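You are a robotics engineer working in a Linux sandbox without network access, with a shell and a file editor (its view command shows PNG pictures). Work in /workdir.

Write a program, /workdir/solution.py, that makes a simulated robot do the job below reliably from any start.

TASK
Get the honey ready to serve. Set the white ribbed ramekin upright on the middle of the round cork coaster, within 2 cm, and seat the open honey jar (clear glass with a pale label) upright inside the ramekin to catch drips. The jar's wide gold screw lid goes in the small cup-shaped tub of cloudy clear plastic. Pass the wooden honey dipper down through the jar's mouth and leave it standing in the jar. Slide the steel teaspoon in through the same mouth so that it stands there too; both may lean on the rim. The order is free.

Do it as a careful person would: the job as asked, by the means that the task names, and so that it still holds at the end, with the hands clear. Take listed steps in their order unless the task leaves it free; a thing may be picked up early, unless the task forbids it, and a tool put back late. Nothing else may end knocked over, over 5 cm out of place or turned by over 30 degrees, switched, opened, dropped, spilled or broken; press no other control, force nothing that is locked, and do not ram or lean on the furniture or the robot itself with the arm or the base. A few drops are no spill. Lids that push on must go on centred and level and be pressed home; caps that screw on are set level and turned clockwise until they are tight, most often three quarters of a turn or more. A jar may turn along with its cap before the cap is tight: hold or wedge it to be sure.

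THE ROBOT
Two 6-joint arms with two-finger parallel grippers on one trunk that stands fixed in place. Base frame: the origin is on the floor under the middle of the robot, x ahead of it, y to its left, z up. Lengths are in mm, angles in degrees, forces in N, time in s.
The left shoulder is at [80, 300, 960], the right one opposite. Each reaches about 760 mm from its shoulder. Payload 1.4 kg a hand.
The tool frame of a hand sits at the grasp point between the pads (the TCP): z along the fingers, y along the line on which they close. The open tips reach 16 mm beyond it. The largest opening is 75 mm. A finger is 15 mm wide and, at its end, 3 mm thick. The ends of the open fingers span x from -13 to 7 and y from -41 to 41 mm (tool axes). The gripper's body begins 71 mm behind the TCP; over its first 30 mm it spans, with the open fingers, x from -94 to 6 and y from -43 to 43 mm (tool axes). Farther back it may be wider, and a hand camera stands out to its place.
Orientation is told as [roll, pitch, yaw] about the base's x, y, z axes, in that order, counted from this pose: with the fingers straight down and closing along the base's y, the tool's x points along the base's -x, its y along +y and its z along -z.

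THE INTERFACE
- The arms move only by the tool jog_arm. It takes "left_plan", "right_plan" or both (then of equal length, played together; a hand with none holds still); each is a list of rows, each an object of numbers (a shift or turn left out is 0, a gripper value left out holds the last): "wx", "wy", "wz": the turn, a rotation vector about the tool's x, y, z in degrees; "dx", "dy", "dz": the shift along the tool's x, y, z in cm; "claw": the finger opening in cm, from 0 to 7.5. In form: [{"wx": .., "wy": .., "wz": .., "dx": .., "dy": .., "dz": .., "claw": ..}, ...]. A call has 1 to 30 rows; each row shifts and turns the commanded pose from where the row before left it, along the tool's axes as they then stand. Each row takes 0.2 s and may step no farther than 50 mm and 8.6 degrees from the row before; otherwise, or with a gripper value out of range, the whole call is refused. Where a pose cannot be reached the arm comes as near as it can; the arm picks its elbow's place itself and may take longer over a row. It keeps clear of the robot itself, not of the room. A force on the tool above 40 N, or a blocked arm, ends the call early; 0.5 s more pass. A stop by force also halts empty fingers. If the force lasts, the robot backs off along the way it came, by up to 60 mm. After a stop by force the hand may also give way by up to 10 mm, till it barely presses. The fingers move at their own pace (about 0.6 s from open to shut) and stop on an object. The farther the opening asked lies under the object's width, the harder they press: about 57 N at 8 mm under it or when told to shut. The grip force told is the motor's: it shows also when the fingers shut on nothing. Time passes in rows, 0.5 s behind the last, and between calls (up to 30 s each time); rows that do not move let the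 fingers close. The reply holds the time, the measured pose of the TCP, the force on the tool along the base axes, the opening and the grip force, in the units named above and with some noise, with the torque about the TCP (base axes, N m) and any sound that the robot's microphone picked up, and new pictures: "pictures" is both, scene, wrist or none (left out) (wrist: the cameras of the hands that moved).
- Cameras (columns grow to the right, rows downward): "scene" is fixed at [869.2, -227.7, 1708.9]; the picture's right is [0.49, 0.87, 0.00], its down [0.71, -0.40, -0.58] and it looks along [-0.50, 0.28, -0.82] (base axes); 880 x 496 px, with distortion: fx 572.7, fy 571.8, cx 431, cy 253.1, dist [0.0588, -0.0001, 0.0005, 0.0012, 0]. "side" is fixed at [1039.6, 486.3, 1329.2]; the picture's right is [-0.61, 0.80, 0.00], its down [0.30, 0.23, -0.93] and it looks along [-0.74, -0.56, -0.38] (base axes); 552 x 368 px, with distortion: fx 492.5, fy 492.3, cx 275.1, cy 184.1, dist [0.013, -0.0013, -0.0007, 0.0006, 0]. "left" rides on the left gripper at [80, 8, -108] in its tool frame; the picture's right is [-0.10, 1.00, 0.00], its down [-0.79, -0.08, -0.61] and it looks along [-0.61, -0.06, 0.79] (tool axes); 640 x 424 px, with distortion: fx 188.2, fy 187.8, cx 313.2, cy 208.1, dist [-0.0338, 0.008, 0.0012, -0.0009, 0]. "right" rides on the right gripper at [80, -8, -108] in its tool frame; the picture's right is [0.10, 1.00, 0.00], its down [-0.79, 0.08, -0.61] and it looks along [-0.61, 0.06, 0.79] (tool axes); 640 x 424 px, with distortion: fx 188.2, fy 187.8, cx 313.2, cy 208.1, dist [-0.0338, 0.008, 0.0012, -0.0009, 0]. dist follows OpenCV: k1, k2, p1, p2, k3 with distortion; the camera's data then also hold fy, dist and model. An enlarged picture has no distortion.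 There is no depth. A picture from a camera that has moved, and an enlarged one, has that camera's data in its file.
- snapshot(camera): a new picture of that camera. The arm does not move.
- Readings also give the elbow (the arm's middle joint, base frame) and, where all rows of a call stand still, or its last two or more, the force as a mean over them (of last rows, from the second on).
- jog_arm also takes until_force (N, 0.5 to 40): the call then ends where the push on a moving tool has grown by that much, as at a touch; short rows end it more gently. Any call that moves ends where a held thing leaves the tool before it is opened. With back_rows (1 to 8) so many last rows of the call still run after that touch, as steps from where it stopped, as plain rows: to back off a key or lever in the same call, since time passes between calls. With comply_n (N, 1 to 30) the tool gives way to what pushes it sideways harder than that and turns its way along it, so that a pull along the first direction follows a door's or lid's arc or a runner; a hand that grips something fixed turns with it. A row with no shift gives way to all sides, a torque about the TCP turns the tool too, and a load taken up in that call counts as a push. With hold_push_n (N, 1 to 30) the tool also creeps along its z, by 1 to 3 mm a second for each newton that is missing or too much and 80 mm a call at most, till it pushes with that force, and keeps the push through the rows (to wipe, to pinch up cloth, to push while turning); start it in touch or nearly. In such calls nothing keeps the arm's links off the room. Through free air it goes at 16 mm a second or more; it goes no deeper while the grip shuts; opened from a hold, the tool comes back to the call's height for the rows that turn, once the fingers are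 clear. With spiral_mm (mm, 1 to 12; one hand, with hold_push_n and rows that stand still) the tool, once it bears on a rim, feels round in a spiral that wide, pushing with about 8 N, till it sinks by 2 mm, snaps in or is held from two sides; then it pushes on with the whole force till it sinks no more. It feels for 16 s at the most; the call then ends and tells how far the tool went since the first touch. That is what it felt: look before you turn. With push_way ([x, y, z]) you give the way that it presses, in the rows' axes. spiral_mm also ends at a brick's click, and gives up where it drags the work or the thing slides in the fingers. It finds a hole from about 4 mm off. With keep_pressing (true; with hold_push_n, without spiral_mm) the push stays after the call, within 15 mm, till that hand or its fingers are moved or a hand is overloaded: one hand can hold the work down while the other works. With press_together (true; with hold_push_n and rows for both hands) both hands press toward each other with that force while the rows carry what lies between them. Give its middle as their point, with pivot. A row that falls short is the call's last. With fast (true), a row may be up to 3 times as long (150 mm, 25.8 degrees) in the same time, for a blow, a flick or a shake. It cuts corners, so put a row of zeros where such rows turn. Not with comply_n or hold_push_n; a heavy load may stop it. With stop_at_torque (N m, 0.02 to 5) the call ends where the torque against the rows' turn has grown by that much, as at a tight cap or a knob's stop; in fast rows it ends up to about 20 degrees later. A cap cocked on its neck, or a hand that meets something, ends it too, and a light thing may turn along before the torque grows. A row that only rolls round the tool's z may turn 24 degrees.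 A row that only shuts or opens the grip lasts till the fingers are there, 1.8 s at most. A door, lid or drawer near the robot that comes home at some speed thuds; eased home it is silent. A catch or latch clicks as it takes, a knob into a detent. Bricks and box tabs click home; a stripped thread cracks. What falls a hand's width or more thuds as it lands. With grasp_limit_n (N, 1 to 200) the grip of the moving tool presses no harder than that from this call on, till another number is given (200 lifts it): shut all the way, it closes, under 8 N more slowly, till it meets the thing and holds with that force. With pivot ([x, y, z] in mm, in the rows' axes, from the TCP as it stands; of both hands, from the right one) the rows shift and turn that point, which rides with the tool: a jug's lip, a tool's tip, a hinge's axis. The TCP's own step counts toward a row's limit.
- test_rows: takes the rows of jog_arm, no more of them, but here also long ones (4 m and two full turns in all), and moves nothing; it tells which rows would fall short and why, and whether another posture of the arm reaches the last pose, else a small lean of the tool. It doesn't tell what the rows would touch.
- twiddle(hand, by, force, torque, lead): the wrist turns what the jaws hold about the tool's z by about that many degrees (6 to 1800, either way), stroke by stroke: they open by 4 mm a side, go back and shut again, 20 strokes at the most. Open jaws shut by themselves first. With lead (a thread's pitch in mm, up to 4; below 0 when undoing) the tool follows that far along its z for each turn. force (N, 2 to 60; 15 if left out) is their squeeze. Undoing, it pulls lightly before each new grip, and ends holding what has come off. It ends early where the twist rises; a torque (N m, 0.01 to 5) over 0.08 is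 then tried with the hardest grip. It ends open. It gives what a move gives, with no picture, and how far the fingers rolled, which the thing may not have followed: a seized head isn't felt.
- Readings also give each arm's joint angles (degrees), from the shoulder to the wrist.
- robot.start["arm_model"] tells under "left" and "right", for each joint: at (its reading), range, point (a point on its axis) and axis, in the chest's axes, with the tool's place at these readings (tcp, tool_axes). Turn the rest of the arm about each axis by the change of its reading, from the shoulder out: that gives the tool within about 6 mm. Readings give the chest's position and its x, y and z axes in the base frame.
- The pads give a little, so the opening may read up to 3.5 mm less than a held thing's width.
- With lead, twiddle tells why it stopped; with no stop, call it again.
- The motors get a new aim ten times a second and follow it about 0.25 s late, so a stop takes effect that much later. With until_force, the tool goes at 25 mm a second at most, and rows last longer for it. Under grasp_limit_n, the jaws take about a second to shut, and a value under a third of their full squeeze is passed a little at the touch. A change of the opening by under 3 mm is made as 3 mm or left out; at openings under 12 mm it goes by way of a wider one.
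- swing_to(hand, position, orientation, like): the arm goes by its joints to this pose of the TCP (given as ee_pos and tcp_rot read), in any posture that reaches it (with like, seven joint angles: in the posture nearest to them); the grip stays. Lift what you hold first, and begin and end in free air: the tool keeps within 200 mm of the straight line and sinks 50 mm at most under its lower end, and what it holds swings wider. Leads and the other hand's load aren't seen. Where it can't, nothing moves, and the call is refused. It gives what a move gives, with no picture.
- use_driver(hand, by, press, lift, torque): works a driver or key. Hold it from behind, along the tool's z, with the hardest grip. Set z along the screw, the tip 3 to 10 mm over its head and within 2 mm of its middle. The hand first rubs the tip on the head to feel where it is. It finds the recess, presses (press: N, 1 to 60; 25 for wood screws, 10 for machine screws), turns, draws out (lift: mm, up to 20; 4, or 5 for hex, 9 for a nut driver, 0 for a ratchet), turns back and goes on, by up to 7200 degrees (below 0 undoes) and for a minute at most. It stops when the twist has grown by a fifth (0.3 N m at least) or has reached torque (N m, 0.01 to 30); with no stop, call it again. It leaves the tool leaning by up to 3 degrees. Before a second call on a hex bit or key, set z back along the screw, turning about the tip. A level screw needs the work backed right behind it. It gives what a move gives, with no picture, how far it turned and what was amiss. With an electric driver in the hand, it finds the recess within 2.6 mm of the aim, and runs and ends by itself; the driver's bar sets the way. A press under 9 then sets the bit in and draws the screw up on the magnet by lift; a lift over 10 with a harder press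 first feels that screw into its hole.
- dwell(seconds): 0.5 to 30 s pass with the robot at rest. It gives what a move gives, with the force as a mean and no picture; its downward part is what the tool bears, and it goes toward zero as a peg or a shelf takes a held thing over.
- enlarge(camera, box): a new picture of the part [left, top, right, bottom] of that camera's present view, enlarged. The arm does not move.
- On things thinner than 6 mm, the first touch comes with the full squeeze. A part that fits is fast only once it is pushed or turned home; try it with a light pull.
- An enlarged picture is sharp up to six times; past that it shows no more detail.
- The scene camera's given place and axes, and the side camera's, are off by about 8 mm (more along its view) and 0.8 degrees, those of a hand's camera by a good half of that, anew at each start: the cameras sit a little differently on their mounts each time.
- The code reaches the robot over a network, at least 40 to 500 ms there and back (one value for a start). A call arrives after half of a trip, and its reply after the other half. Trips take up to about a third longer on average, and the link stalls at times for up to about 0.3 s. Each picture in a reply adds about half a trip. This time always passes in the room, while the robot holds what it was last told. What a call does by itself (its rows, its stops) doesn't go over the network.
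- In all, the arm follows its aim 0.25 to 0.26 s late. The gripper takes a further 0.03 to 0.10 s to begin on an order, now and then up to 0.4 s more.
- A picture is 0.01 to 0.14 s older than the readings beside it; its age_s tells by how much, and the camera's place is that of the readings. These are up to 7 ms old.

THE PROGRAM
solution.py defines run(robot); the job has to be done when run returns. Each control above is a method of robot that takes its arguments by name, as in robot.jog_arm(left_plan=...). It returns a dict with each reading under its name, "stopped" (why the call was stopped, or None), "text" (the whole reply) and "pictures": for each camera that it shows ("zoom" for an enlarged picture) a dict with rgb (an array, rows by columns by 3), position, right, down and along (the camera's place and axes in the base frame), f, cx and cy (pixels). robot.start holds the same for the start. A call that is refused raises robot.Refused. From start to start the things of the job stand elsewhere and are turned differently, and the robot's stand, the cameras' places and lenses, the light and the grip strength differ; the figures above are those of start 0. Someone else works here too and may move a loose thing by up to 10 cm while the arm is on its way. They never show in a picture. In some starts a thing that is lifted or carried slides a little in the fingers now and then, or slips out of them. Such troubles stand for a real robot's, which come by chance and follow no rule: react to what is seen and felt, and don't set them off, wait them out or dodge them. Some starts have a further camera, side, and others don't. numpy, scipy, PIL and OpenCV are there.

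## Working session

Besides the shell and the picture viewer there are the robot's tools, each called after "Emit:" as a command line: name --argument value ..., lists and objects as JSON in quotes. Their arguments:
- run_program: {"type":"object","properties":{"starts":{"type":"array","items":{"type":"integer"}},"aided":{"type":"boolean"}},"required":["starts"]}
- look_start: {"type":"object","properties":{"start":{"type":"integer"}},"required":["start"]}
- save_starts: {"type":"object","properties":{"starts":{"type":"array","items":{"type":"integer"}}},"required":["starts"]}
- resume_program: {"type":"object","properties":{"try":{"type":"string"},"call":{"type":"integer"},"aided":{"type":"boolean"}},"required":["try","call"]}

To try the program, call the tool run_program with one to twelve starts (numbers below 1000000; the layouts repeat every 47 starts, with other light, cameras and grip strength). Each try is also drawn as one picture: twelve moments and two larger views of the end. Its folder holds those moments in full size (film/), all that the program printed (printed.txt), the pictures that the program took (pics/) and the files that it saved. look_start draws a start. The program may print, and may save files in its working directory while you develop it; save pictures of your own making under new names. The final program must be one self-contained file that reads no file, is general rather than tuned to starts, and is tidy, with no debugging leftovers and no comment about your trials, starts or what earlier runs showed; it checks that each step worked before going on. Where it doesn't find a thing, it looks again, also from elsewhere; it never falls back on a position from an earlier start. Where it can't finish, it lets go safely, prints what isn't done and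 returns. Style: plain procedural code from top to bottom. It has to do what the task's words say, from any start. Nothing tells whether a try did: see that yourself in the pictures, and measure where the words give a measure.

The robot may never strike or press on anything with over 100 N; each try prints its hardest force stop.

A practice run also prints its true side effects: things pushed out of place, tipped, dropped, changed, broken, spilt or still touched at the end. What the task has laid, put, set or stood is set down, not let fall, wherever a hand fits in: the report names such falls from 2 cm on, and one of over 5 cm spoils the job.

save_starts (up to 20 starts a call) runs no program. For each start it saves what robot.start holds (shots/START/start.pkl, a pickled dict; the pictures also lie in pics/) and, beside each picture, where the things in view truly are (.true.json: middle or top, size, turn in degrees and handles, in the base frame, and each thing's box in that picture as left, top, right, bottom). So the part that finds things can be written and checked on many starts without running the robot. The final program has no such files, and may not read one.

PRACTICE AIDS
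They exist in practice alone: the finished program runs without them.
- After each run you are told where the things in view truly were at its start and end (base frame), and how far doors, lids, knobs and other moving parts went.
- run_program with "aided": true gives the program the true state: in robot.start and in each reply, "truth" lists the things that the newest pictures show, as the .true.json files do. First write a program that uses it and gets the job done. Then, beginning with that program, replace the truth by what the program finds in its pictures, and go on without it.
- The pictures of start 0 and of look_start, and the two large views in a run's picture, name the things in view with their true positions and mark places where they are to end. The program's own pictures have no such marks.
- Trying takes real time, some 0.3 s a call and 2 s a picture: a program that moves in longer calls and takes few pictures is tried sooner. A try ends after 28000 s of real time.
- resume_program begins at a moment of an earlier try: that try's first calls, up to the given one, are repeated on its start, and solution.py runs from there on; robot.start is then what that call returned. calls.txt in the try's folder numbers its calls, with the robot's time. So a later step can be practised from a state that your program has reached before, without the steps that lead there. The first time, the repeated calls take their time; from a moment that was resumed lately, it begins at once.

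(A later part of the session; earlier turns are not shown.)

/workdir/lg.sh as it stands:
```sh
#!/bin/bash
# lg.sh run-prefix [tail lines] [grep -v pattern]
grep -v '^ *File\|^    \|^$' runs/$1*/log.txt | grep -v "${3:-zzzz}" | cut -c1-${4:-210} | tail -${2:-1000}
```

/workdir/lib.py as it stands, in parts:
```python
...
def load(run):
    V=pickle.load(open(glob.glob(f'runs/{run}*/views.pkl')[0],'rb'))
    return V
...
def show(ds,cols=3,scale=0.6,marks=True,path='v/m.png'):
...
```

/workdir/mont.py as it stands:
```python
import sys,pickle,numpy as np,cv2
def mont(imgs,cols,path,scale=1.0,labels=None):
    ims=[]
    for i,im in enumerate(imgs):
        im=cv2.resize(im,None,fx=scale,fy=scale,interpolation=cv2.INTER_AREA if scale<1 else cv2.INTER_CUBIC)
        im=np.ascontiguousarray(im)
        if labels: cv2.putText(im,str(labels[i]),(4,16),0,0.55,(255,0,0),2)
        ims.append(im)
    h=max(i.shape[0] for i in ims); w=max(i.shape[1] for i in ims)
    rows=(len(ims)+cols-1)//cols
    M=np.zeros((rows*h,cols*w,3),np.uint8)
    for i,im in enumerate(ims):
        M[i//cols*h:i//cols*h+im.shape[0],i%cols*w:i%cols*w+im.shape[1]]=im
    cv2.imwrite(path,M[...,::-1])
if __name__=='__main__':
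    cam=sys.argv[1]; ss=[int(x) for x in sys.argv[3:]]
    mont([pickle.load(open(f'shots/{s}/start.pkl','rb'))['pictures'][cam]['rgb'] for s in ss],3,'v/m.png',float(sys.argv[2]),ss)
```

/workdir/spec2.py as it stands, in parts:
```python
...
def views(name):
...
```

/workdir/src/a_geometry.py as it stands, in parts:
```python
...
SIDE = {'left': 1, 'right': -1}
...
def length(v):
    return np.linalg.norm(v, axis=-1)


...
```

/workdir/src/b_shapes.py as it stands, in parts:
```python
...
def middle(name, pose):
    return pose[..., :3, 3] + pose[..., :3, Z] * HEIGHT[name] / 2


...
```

```bash
cd /workdir; ./lg.sh 023_start0 1000 'look_at scene\|look_at side\|steps\| settle\|fingers' 170 | sed -n '1,200p'
```

```text
[  9   10] search coaster scene True ['coa0.84'] [-8.6 -8.6  0. ]
[ 10   10] search dipper scene True ['dip0.92'] [-7.2 -7.5 -3.7]
[ 11   10] search lid scene True ['lid0.78'] [-5.6 -9.8 -0. ]
[ 12   10] search ramekin scene True ['ram0.69'] [-7.2 -7.4 -0. ]
[ 13   10] search jar scene True ['jar0.73'] [-8.6 -7.9  0. ]
[ 14   10] search spoon scene True ['spo0.86'] [ -6.1 -12.6   0. ]
[ 15   10] search tub scene True ['tub0.86'] [-8.6 -9.6 -0. ]
[ 23   34] look_round left je [ 0.7 -0.   0.7  0.3 -3.3  2.8] fs [-1.5 -5.5  3.8] n 7 coa[-7.2 -1.5] dip[-5.7 -1.7] lid[-7.4 -0.2] ram[-6.1 -2.4] jar[-7.7 -1. ] spo[-6.1 
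[ 31   50] look_round right je [-0.8  1.3 -0.6  1.5  0.4 -1.8] fs [-4.   1.2  5.5] n 8 coa[-5.3 -6.4] dip[-4.2 -6.9] lid[-7.5 -3.9] ram[-5.  -7.2] jar[-6.6 -5.6] spo[-5.3
[ 40   50] falsehome:
[ 42   50] home ramekin False 0.04 relerr  true rel [ -44. -178.   20.] 0
[ 42   50] PLAN lid left cost 0.48 tilt 40.0 held [-6.   0.  18.1] stop None
[ 46   61] look_at left lid lid0.66 moved 1.91 err [-5.3 -4.1 -0. ]
[ 56   73]  touch 8 at 0.95 miss [-0.1  0.5 -1. ] F [-0.1  1.2  9.3]
[ 58   77]  way_in tip [ 0.  0. 81.] axis [-13.8  -1.5  99. ] way [  0.   0. 100.]
[ 63   83]  line_up 3.88 score 0.73 tub0.58 tub0.68 relerr [-1.2 -0.2 -0.2] tilt 9.38 8
[ 66   85]  line_up 0.62 score 0.74 tub0.62 tub0.70 relerr [-0.9 -0.8 -0.9] tilt 7.31 7
[ 80   98] home lid True 0.76 relerr [-1.2  0.9 -3.2] true rel [  0.   0. -25.] 0
[ 84   98] falsehome:
[ 86   98] home ramekin False 0.05 relerr  true rel [ -44. -178.   20.] 0
[ 86   98] PLAN ramekin right cost 0.01 tilt 45.0 held [  0. -41.  39.] stop None
[ 90  110] look_at right ramekin ram0.76 moved 3.61 err [-5.2 -3.7 -0. ]
[ 96  118]  way_in tip [0. 0. 6.] axis [  0.   0. 100.] way [  0.   0. 100.]
[101  124]  line_up 3.58 score 0.72 coa0.84 coa0.88 relerr [0.5 0.5 1.7] tilt 2.83 0
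[106  128]  line_up 3.75 score 0.74 coa0.80 coa0.89 relerr [0.8 1.2 1.5] tilt 0.64 2
[109  130]  line_up 0.58 score 0.73 coa0.81 coa0.92 relerr [0.9 0.7 1.3] tilt 1.08 2
[119  141]  touch 7 at 2.73 miss [-7.  -4.1 -2.7] F [8.3 2.4 4.6]
[130  151] home lid True 0.77 relerr [-1.3  0.8 -3.3] true rel [  0.   0. -25.] 0
[132  151] home ramekin True 0.7 relerr [ 1.7  1.5 -0. ] true rel [ 9.  2. 26.] 0
[135  151] falsehome:
[137  151] home jar True 0.34 relerr [138.3 -58.3  14. ] true rel [-131.   56.   19.] 0
[137  151] PLAN jar right cost 0.04 tilt 56.0 held [ 0.   0.  92.9] stop None
[141  164] look_at right jar jar0.45 moved 5.81 err [-0.6 -0.3  0. ]
[148  173]  way_in tip [0. 0. 8.] axis [  0.   0. 100.] way [  0.   0. 100.]
[155  182]  line_up 5.46 score 0.6 ram0.74 ram0.77 relerr [0.6 0.7 1. ] tilt 1.72 1
[160  185]  line_up 0.7 score 0.61 ram0.74 ram0.78 relerr [-0.6 -0.3  0.5] tilt 0.6 1
[177  204]  touch 12 at -0.21 miss [-7.8 -4.1  0.2] F [6.1 3.  2.8]
[188  214] home lid True 0.77 relerr [-1.3  0.7 -3.2] true rel [  0.   0. -25.] 0
[190  214] home ramekin True 0.51 relerr [1.3 1.8 0. ] true rel [11.  2. 26.] 0
[192  214] home jar True 0.65 relerr [-0.3 -1.8  0. ] true rel [ 3.  0. 33.] 0
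[194  214] falsehome:
[196  214] home dipper False 0.08 relerr  true rel [-152.  -67.  -50.] 0
[196  214] falsehome:
[198  214] home spoon True 0.5 relerr [  66.8 -288.6   82.5] true rel [-56. 307. -55.] 0
[198  214] PLAN dipper right cost 8.83 tilt 18.43 held [-7.4 -1.   7.7] stop [430.  30.]
[202  228] look_at right dipper dip0.88 moved 1.44 err [-2.5 -5.  -3.7]
[213  240]  touch 8 at -1.35 miss [-0.7 -0.1  1.3] F [3.4 3.5 8. ]
[216  244]  in_hand 0.81 change [ 1.3 -2.6 -0.9  0.3 -0.7  0.8] err [-1.8 -4.5 -3.9] tilt 86.04 14 w 6.2
[228  262]  touch 8 at 2.27 miss [-0.3 -1.4 -2.3] F [4.4 2.9 5.5]
[238  271] home lid True 0.77 relerr [-1.3  0.8 -3.3] true rel [  0.   0. -25.] 0
[240  271] home ramekin True 0.5 relerr [1.1 2.  0. ] true rel [11.  2. 26.] 0
[242  271] home jar True 0.65 relerr [-0.3 -2.  -0. ] true rel [ 3.  0. 33.] 0
[244  271] falsehome:
[246  271] home dipper False 0.08 relerr  true rel [-171.   71.  -50.] 18
[246  271] falsehome:
[248  271] home spoon True 0.48 relerr [  65.9 -288.3   82.1] true rel [-56. 307. -55.] 0
[248  271] PLAN dipper left cost 2.3 tilt 15.5 held [-10.7  -1.5 -46.9] stop None
[252  286] look_at left dipper dip0.74 moved 3.69 err [-5.5 -3.1 -3.7]
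[261  296]  touch 8 at 1.36 miss [ 0.8  0.4 -1.4] F [3.5 1.6 8.8]
[264  299]  in_hand 0.56 change [ 1.  -3.7  0.1  1.3  0.  -2.4] err [-3.6 -2.3 -2.4] tilt 86.66 17 w 7.5
[264  299]  way_in tip [ 7.6 11.8  4. ] axis [ 11.9  18.8 -97.5] way [ -9.5 -14.8 100. ]
[269  315]  in_hand 0.57 change [-2.7  0.2  0.4 -0.1 -2.7  0.5] err [-1.4 -4.2  3.8] tilt 167.17 89 w 7.5
[273  318]  line_up 5.26 score 0.73 jar0.63 jar0.57 relerr [ 1.5 -3.4  1. ] tilt 166.55 92
[276  320]  line_up 4.31 score 0.77 jar0.63 jar0.59 relerr [ 1.6 -2.8  2.4] tilt 167.25 91
[279  321]  line_up 2.47 score 0.74 jar0.63 jar0.57 relerr [ 1.4 -3.   1. ] tilt 166.89 91
[298  345]  touch 18 at -0.28 miss [-3.2  0.9  0.3] F [-0.8 -0.8  2.8]
[299  345]  in_hand 0.41 change [0. 0. 0. 0. 0. 0.] err [-2.  -8.5 -0.1] tilt 166.98 92 w 7.5
[309  355] home lid True 0.77 relerr [-1.3  0.8 -3.2] true rel [  0.   0. -25.] 0
[311  355] home ramekin False 0.46 relerr  true rel [11.  2. 26.] 0
[316  355] search ramekin scene False ['ram0.27'] 
[318  355] home ramekin False 0.46 relerr  true rel [11.  2. 26.] 0
[323  355] search jar scene True ['jar0.25'] [-10.2  -1.  -14. ]
[328  355] search dipper scene False ['dip0.10'] 
[336  369] search dipper left False ['dip0.04'] 
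[341  369] search ramekin left False ['ram0.22'] 
[348  376] search dipper left False ['dip0.07'] 
[353  376] search ramekin left False ['ram0.28'] 
[360  385] search dipper left False ['dip0.00'] 
[365  385] search ramekin left False ['ram0.31'] 
[367  393] look_round left je [ 0.3  0.2 -0.3  1.  -2.2  2.6] fs [-1.5 -5.5  3.8] n 12 coa[-4.3 -4.2] lid[-4.5 -2.1] spo[-5.2 -2.6] tub[-3.6 -3.2] jar[-10.1  -0.9]
[374  396] search dipper right False ['dip0.07'] 
[379  396] search ramekin right False ['ram0.33'] 
[386  403] search dipper right False ['dip0.08'] 
[391  403] search ramekin right False ['ram0.23'] 
[398  412] search dipper right False ['dip0.08'] 
[403  412] search ramekin right False ['ram0.27'] 
[405  420] look_round right je [-0.6  0.4  0.2  1.5  0.1 -1.5] fs [-4.   1.2  5.5] n 11 coa[-4.3 -4.2] lid[-4.5 -2.1] spo[-5.2 -2.6] tub[-3.6 -3.2] jar[-10.1  -0.9]
[412  425] search dipper left False ['dip0.09'] 
[417  425] search ramekin left False ['ram0.24'] 
[424  432] search dipper left False ['dip0.03'] 
[429  432] search ramekin left False ['ram0.26'] 
[436  441] search dipper left False ['dip0.08'] 
[441  441] search ramekin left False ['ram0.22'] 
[443  451] look_round left je [ 0.3  0.2 -0.3  1.  -2.2  2.6] fs [-1.5 -5.5  3.8] n 12 coa[-4.3 -4.2] lid[-4.5 -2.1] spo[-5.2 -2.6] tub[-3.6 -3.2] jar[-10.1  -0.9]
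[450  456] search dipper right False ['dip0.13'] 
[455  456] search ramekin right False ['ram0.25'] 
[462  463] search dipper right False ['dip0.04'] 
[467  463] search ramekin right False ['ram0.30'] 
[472  472] search dipper right False ['dip0.04'] 
[477  472] search ramekin right False ['ram0.34'] 
[479  479] look_round right je [-0.6  0.4  0.2  1.5  0.1 -1.5] fs [-4.   1.2  5.5] n 11 coa[-4.3 -4.2] lid[-4.5 -2.1] spo[-5.2 -2.6] tub[-3.6 -3.2] jar[-10.1  -0.9]
[486  482] search dipper left False ['dip0.07'] 
[491  482] search ramekin left False ['ram0.23'] 
[498  489] search dipper left False ['dip0.08'] 
[503  489] search ramekin left False ['ram0.33'] 
[510  498] search dipper left False ['dip0.06'] 
[515  498] search ramekin left False ['ram0.38'] 
[517  507] look_round left je [ 0.4  0.  -0.3  1.2 -2.4  2.7] fs [-1.5 -5.5  3.8] n 13 coa[-4.3 -4.3] lid[-4.5 -2.1] spo[-4.7 -3.5] tub[-3.3 -3.4] jar[-10.  -1.]
[524  511] search dipper right False ['dip0.06'] 
[529  511] search ramekin right False ['ram0.31'] 
[536  518] search dipper right False ['dip0.03'] 
[541  518] search ramekin right False ['ram0.21'] 
[548  527] search dipper right False ['dip0.05'] 
[553  527] search ramekin right False ['ram0.36'] 
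[555  534] look_round right je [-0.6  0.4  0.2  1.5  0.1 -1.4] fs [-4.   1.2  5.5] n 11 coa[-4.3 -4.3] lid[-4.5 -2.1] spo[-4.7 -3.5] tub[-3.3 -3.4] jar[-10.  -1.]
[555  534] PRINT Not done: the ramekin is not at the coaster.
[555  534] PRINT Not done: the jar is not at the ramekin.
[555  534] PRINT Not done: the dipper is not at the jar.
[555  534] PRINT Not done: the spoon is not at the jar.
[555  534] END real 1017.41 pics 329
```

```bash
cd /workdir && for s in 1 21 26; do echo == $s; ./lg.sh 023_start$s 1000 'steps\| settle\|fingers\|falsehome' 150 | grep "jar\|PRINT\|look_round" | grep -v "search jar left\|search jar right" | head -32; done; grep -h "steps" runs/023_start0/log.txt | sed -n 2,3p
```

```text
== 1
[ 13   10] search jar scene True ['jar0.68'] [-3.2 17.7  0. ]
[ 23   34] look_round left je [-0.2  0.6  0.   2.1  1.1  4.7] fs [-5.1  1.4  1.4] n 6 coa[-5.  -1.4] dip[-7.4 -2.2] lid[-8.9  1.5] ram[-4.7 -3.1] jar[
[ 31   52] look_round right je [ 0.2  0.2 -0.1  1.9  0.2 -2.1] fs [-2.4  3.9 -0. ] n 12 coa[-1.4  1.5] dip[-4.3 -2.6] lid[-4.2  3.3] ram[-2.1 -1. ] ja
[ 38   52] look_at scene jar jar0.68 moved 0.23 err [-4.7  0.8  0. ]
[ 85  106] look_at scene jar jar0.68 moved 0.37 err [-7.5 -0.1  0. ]
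[132  163] look_at scene jar jar0.69 moved 0.79 err [-7.   0.2  0. ]
[136  163] home jar False 0.18 relerr  true rel [-201.   40.   19.] 0
[136  163] PLAN jar right cost 2.64 tilt 72.0 held [ 0.   0.  89.7] stop None
[140  174] look_at right jar jar0.26 moved None err [-7.   0.2  0. ]
[140  174] PRINT Trying again: the jar is no longer where it was.
[154  177] search jar scene False ['jar0.18'] 
[156  177] home jar False 0.16 relerr  true rel [-201.   40.   19.] 0
[180  203] look_round left je [-0.4  0.2 -0.2  3.1  1.5  3.9] fs [-5.1  1.4  1.4] n 9 coa[-5.5  0.1] dip[-5.4 -1.7] lid[-6.5  1.6] ram[-4.5  0.3] spo[
[203  222] look_round right je [ 0.2 -0.1  0.3  2.  -0.3 -2.5] fs [-2.4  3.9 -0.1] n 16 coa[-5.1 -0.6] dip[-6.7 -1.5] lid[-6.5  1.6] ram[-4.5  0.3] sp
[226  246] look_round left je [-0.5  0.1  0.2  2.8  1.7  3.9] fs [-5.2  1.3  1.7] n 10 coa[-5.9 -0. ] dip[-7.  -1.1] lid[-6.5  1.6] ram[-4.5  0.3] spo
[249  268] look_round right je [ 0.2 -0.3  0.8  1.7 -0.1 -2.5] fs [-2.5  4.   0.3] n 17 coa[-5.2  0.3] dip[-5.9 -1.4] lid[-6.5  1.6] ram[-4.5  0.3] sp
[272  289] look_round left je [-0.3  0.2 -0.1  2.9  1.3  4.1] fs [-5.2  1.4  1.4] n 14 coa[-4.4 -1. ] dip[-5.1 -2. ] lid[-6.5  1.6] ram[-4.5  0.3] spo
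[295  309] look_round right je [-0.1 -0.1  0.6  1.7  0.3 -2.8] fs [-2.4  3.9  0.1] n 18 coa[-4.9 -0.4] dip[-5.6 -1.3] lid[-6.5  1.6] ram[-4.5  0.3] sp
[295  309] PRINT Not done: the jar is not at the ramekin.
[295  309] PRINT Not done: the dipper is not at the jar.
[295  309] PRINT Not done: the spoon is not at the jar.
== 21
[ 13   10] search jar scene True ['jar0.64'] [ 0.8  4.9 -0. ]
[ 23   33] look_round left je [ 0.7  0.3 -0.7  1.3 -0.4 -1.4] fs [-3.2  2.9 -3.4] n 11 coa[ 4.6 -0.9] dip[ 4.  -0.2] lid[2.  0.9] ram[ 5.2 -1.9] jar[-
[ 31   52] look_round right je [ 0.1  0.2 -0.2 -0.7  1.1 -2.5] fs [-2.9 -0.5 -2. ] n 10 coa[5.1 7.2] dip[4.3 7.4] lid[2.3 8.1] ram[4.9 6.8] jar[-30.7 
[ 38   52] look_at scene jar jar0.57 moved 48.93 err [ 2.1  5.6 -0. ]
[ 91  103] look_at scene jar jar0.57 moved 0.72 err [ 2.3  4.3 -0. ]
[142  152] look_at scene jar jar0.58 moved 0.74 err [ 1.7  4.6 -0. ]
[146  152] home jar False 0.16 relerr  true rel [-142.  101.   19.] 0
[146  152] PLAN jar right cost 1.98 tilt 72.0 held [ 0.   0.  89.7] stop None
[150  164] look_at right jar jar0.31 moved None err [ 1.7  4.6 -0. ]
[150  164] PRINT Trying again: the jar is no longer where it was.
[164  169] search jar scene False ['jar0.62'] 
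[166  169] home jar False 0.17 relerr  true rel [-142.  101.   19.] 0
[191  194] look_round left je [ 0.9  0.6 -0.4  0.7 -0.4 -1.5] fs [-3.2  2.8 -3.4] n 13 coa[6.3 1.4] dip[5.7 1.5] lid[3.3 6.2] ram[1.5 4.8] spo[3.9 2.3
[214  212] look_round right je [-0.6  0.2  0.1 -0.6  1.7 -2.9] fs [-2.7 -0.5 -2.3] n 11 coa[6.3 1.4] dip[5.7 1.5] lid[3.3 6.2] ram[1.5 4.8] spo[3.9 2.
[237  235] look_round left je [ 0.8 -0.4  0.5  0.9 -0.2 -1.7] fs [-3.2  2.9 -3.3] n 15 coa[1.4 4.4] dip[1.1 4.6] lid[3.3 6.2] ram[1.5 4.8] spo[-0.2  5
[260  256] look_round right je [-0.1 -0.1  0.2 -0.3  1.5 -2.4] fs [-2.8 -0.5 -1.9] n 13 coa[1.9 4.5] dip[1.4 4.6] lid[3.3 6.2] ram[1.5 4.8] spo[0.3 6.
[283  277] look_round left je [ 0.8 -0.3  0.5  0.9 -0.1 -1.7] fs [-3.2  2.8 -3.4] n 15 coa[2.1 4.7] dip[1.6 4.7] lid[3.3 6.2] ram[1.5 4.8] spo[0.4 6.1
[306  296] look_round right je [-0.   0.2  0.1 -0.8  1.4 -2.3] fs [-2.7 -0.5 -2.3] n 14 coa[5.  6.6] dip[4.4 6.6] lid[3.3 6.2] ram[1.5 4.8] spo[2.5 8.
[306  296] PRINT Not done: the jar is not at the ramekin.
[306  296] PRINT Not done: the dipper is not at the jar.
[306  296] PRINT Not done: the spoon is not at the jar.
== 26
[ 13   10] search jar scene True ['jar0.73'] [-0.4  4.8  0. ]
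[ 23   33] look_round left je [ 1.6 -0.5  1.4  1.7 -0.4 -2.4] fs [-2.9  0.8  4.6] n 3 coa[-1.5  4.9] dip[-4.8  3.9] lid[-2.   8.5] ram[-2.3  3.5] jar[
[ 31   51] look_round right je [ 0.4  1.2 -0.9 -0.4  1.2 -2.2] fs [-9.5  2.8  8.6] n 6 coa[-0.7  3.2] dip[-3.6  1.5] lid[-1.   6.9] ram[-1.1  1.2] jar
[ 38   51] look_at scene jar jar0.20 moved None err [-40.3  46.    0. ]
[ 39   51] look_at side jar jar0.15 moved None err [-40.3  46.    0. ]
[ 40   51] search jar scene True ['jar0.74'] [-2.4  3.3 -0. ]
[ 89  106] look_at scene jar jar0.73 moved 0.63 err [-4.4  5.1 -0. ]
[127  155] look_at scene jar jar0.74 moved 0.11 err [-2.1  6.7 -0. ]
[182  209] look_at scene jar jar0.74 moved 0.05 err [-4.3  8.3 -0. ]
[186  209] home jar False 0.17 relerr  true rel [-145. -115.   19.] 0
[186  209] PLAN jar left cost 2.06 tilt 72.0 held [ 0.   0.  89.7] stop None
[190  221] look_at left jar jar0.22 moved None err [-4.3  8.3 -0. ]
[190  221] PRINT Trying again: the jar is no longer where it was.
[204  226] search jar scene False ['jar0.24'] 
[206  226] home jar False 0.17 relerr  true rel [-145. -115.   19.] 0
[231  253] look_round left je [ 1.2 -0.1  0.4  3.  -0.1 -2.2] fs [-2.8  0.8  4.8] n 8 coa[-4.6  5. ] dip[-5.6  5.2] lid[-2.8  8.4] ram[-3.3  6.9] spo[
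[249  271] look_round right je [ 0.  -0.3  0.4  0.6  2.  -3.2] fs [-9.5  2.8  8.6] n 10 coa[-4.5  4.9] dip[-6.3  3.8] lid[-2.8  8.4] ram[-3.3  6.9] sp
[267  293] look_round left je [ 1.4 -0.2  0.8  2.8 -0.1 -3.2] fs [-2.8  0.8  4.8] n 10 coa[-5.5  5.1] dip[-6.9  4.1] lid[-2.8  8.4] ram[-3.3  6.9] spo
[269  293] home jar False 0.22 relerr  true rel [-145. -115.   19.] 0
[269  293] PLAN jar left cost 2.05 tilt 72.0 held [ 0.   0.  89.7] stop None
[273  302] look_at left jar jar0.25 moved None err [-8.   6.4 -0. ]
[273  302] PRINT Trying again: the jar is no longer where it was.
[287  307] search jar scene False ['jar0.21'] 
[289  307] home jar False 0.17 relerr  true rel [-145. -115.   19.] 0
[314  333] look_round left je [ 1.3 -0.   0.2  3.4 -0.2 -2.7] fs [-2.8  0.8  4.7] n 13 coa[-5.9  5.3] dip[-7.3  4.4] lid[-5.5  6.6] ram[-5.6  5.1] spo
[333  352] look_round right je [ 0.1 -0.3  0.5  0.6  2.  -3.3] fs [-9.5  2.8  8.6] n 13 coa[-5.6  5.6] dip[-6.8  4.4] lid[-5.5  6.6] ram[-5.6  5.1] sp
[356  375] look_round left je [ 1.3  0.   0.1  3.4 -0.2 -2.7] fs [-2.8  0.8  4.8] n 13 coa[-5.6  5.6] dip[-6.8  4.4] lid[-5.5  6.6] ram[-5.6  5.1] spo
[377  397] look_round right je [ 0.1 -0.3  0.5  0.6  2.  -3.3] fs [-9.5  2.8  8.6] n 13 coa[-5.6  5.6] dip[-6.8  4.4] lid[-5.5  6.6] ram[-5.6  5.1] sp
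[394  416] look_round left je [ 1.4 -0.1  0.4  3.2 -0.2 -2.8] fs [-2.8  0.8  4.8] n 14 coa[-5.6  5.6] dip[-6.8  4.4] lid[-5.5  6.6] ram[-5.6  5.1] spo
[396  416] home jar False 0.15 relerr  true rel [-145. -115.   19.] 0
[396  416] PLAN jar left cost 1.91 tilt 72.0 held [ 0.   0.  89.7] stop None
[400  425] look_at left jar jar0.26 moved None err [ -4.5 -11.7  -0. ]
[119  141]    steps [[0.2 0.4 19.3] [0.3 0.5 15.2] [1.2 0.7 9.0]]
[177  204]    steps [[0.3 -0.7 52.8] [0.3 0.7 40.9] [-0.8 -0.6 36.0] [1.0 0.4 29.2] [-0.3 -0.7 23.5] [0.4 -1.2 19.0] [0.7 -0.6 14.8]]
```

```bash
cd /workdir && cat > t10.py <<'E'
from lib import *
ds=[]
for s in (0,1,21,26,43,2):
    V=load(f'023_start{s}/'[:-1]+'' ) if False else pickle.load(open(f'runs/023_start{s}/views.pkl','rb'))
    ds+=[d for d in V if d['who']=='look_at' and d['camera'] in SIDE and abs(d['target'][2]-948)<12 and length((d['target']-middle('jar',d['places']['jar'])))<25][:2]
show(ds,4,0.6)
E
sed -i "s#glob.glob(f'runs/{run}\*/views.pkl')\[0\]#sorted(glob.glob(f'runs/{run}*/views.pkl'),key=len)[0]#" lib.py; python t10.py
```

```text
(no output)
```

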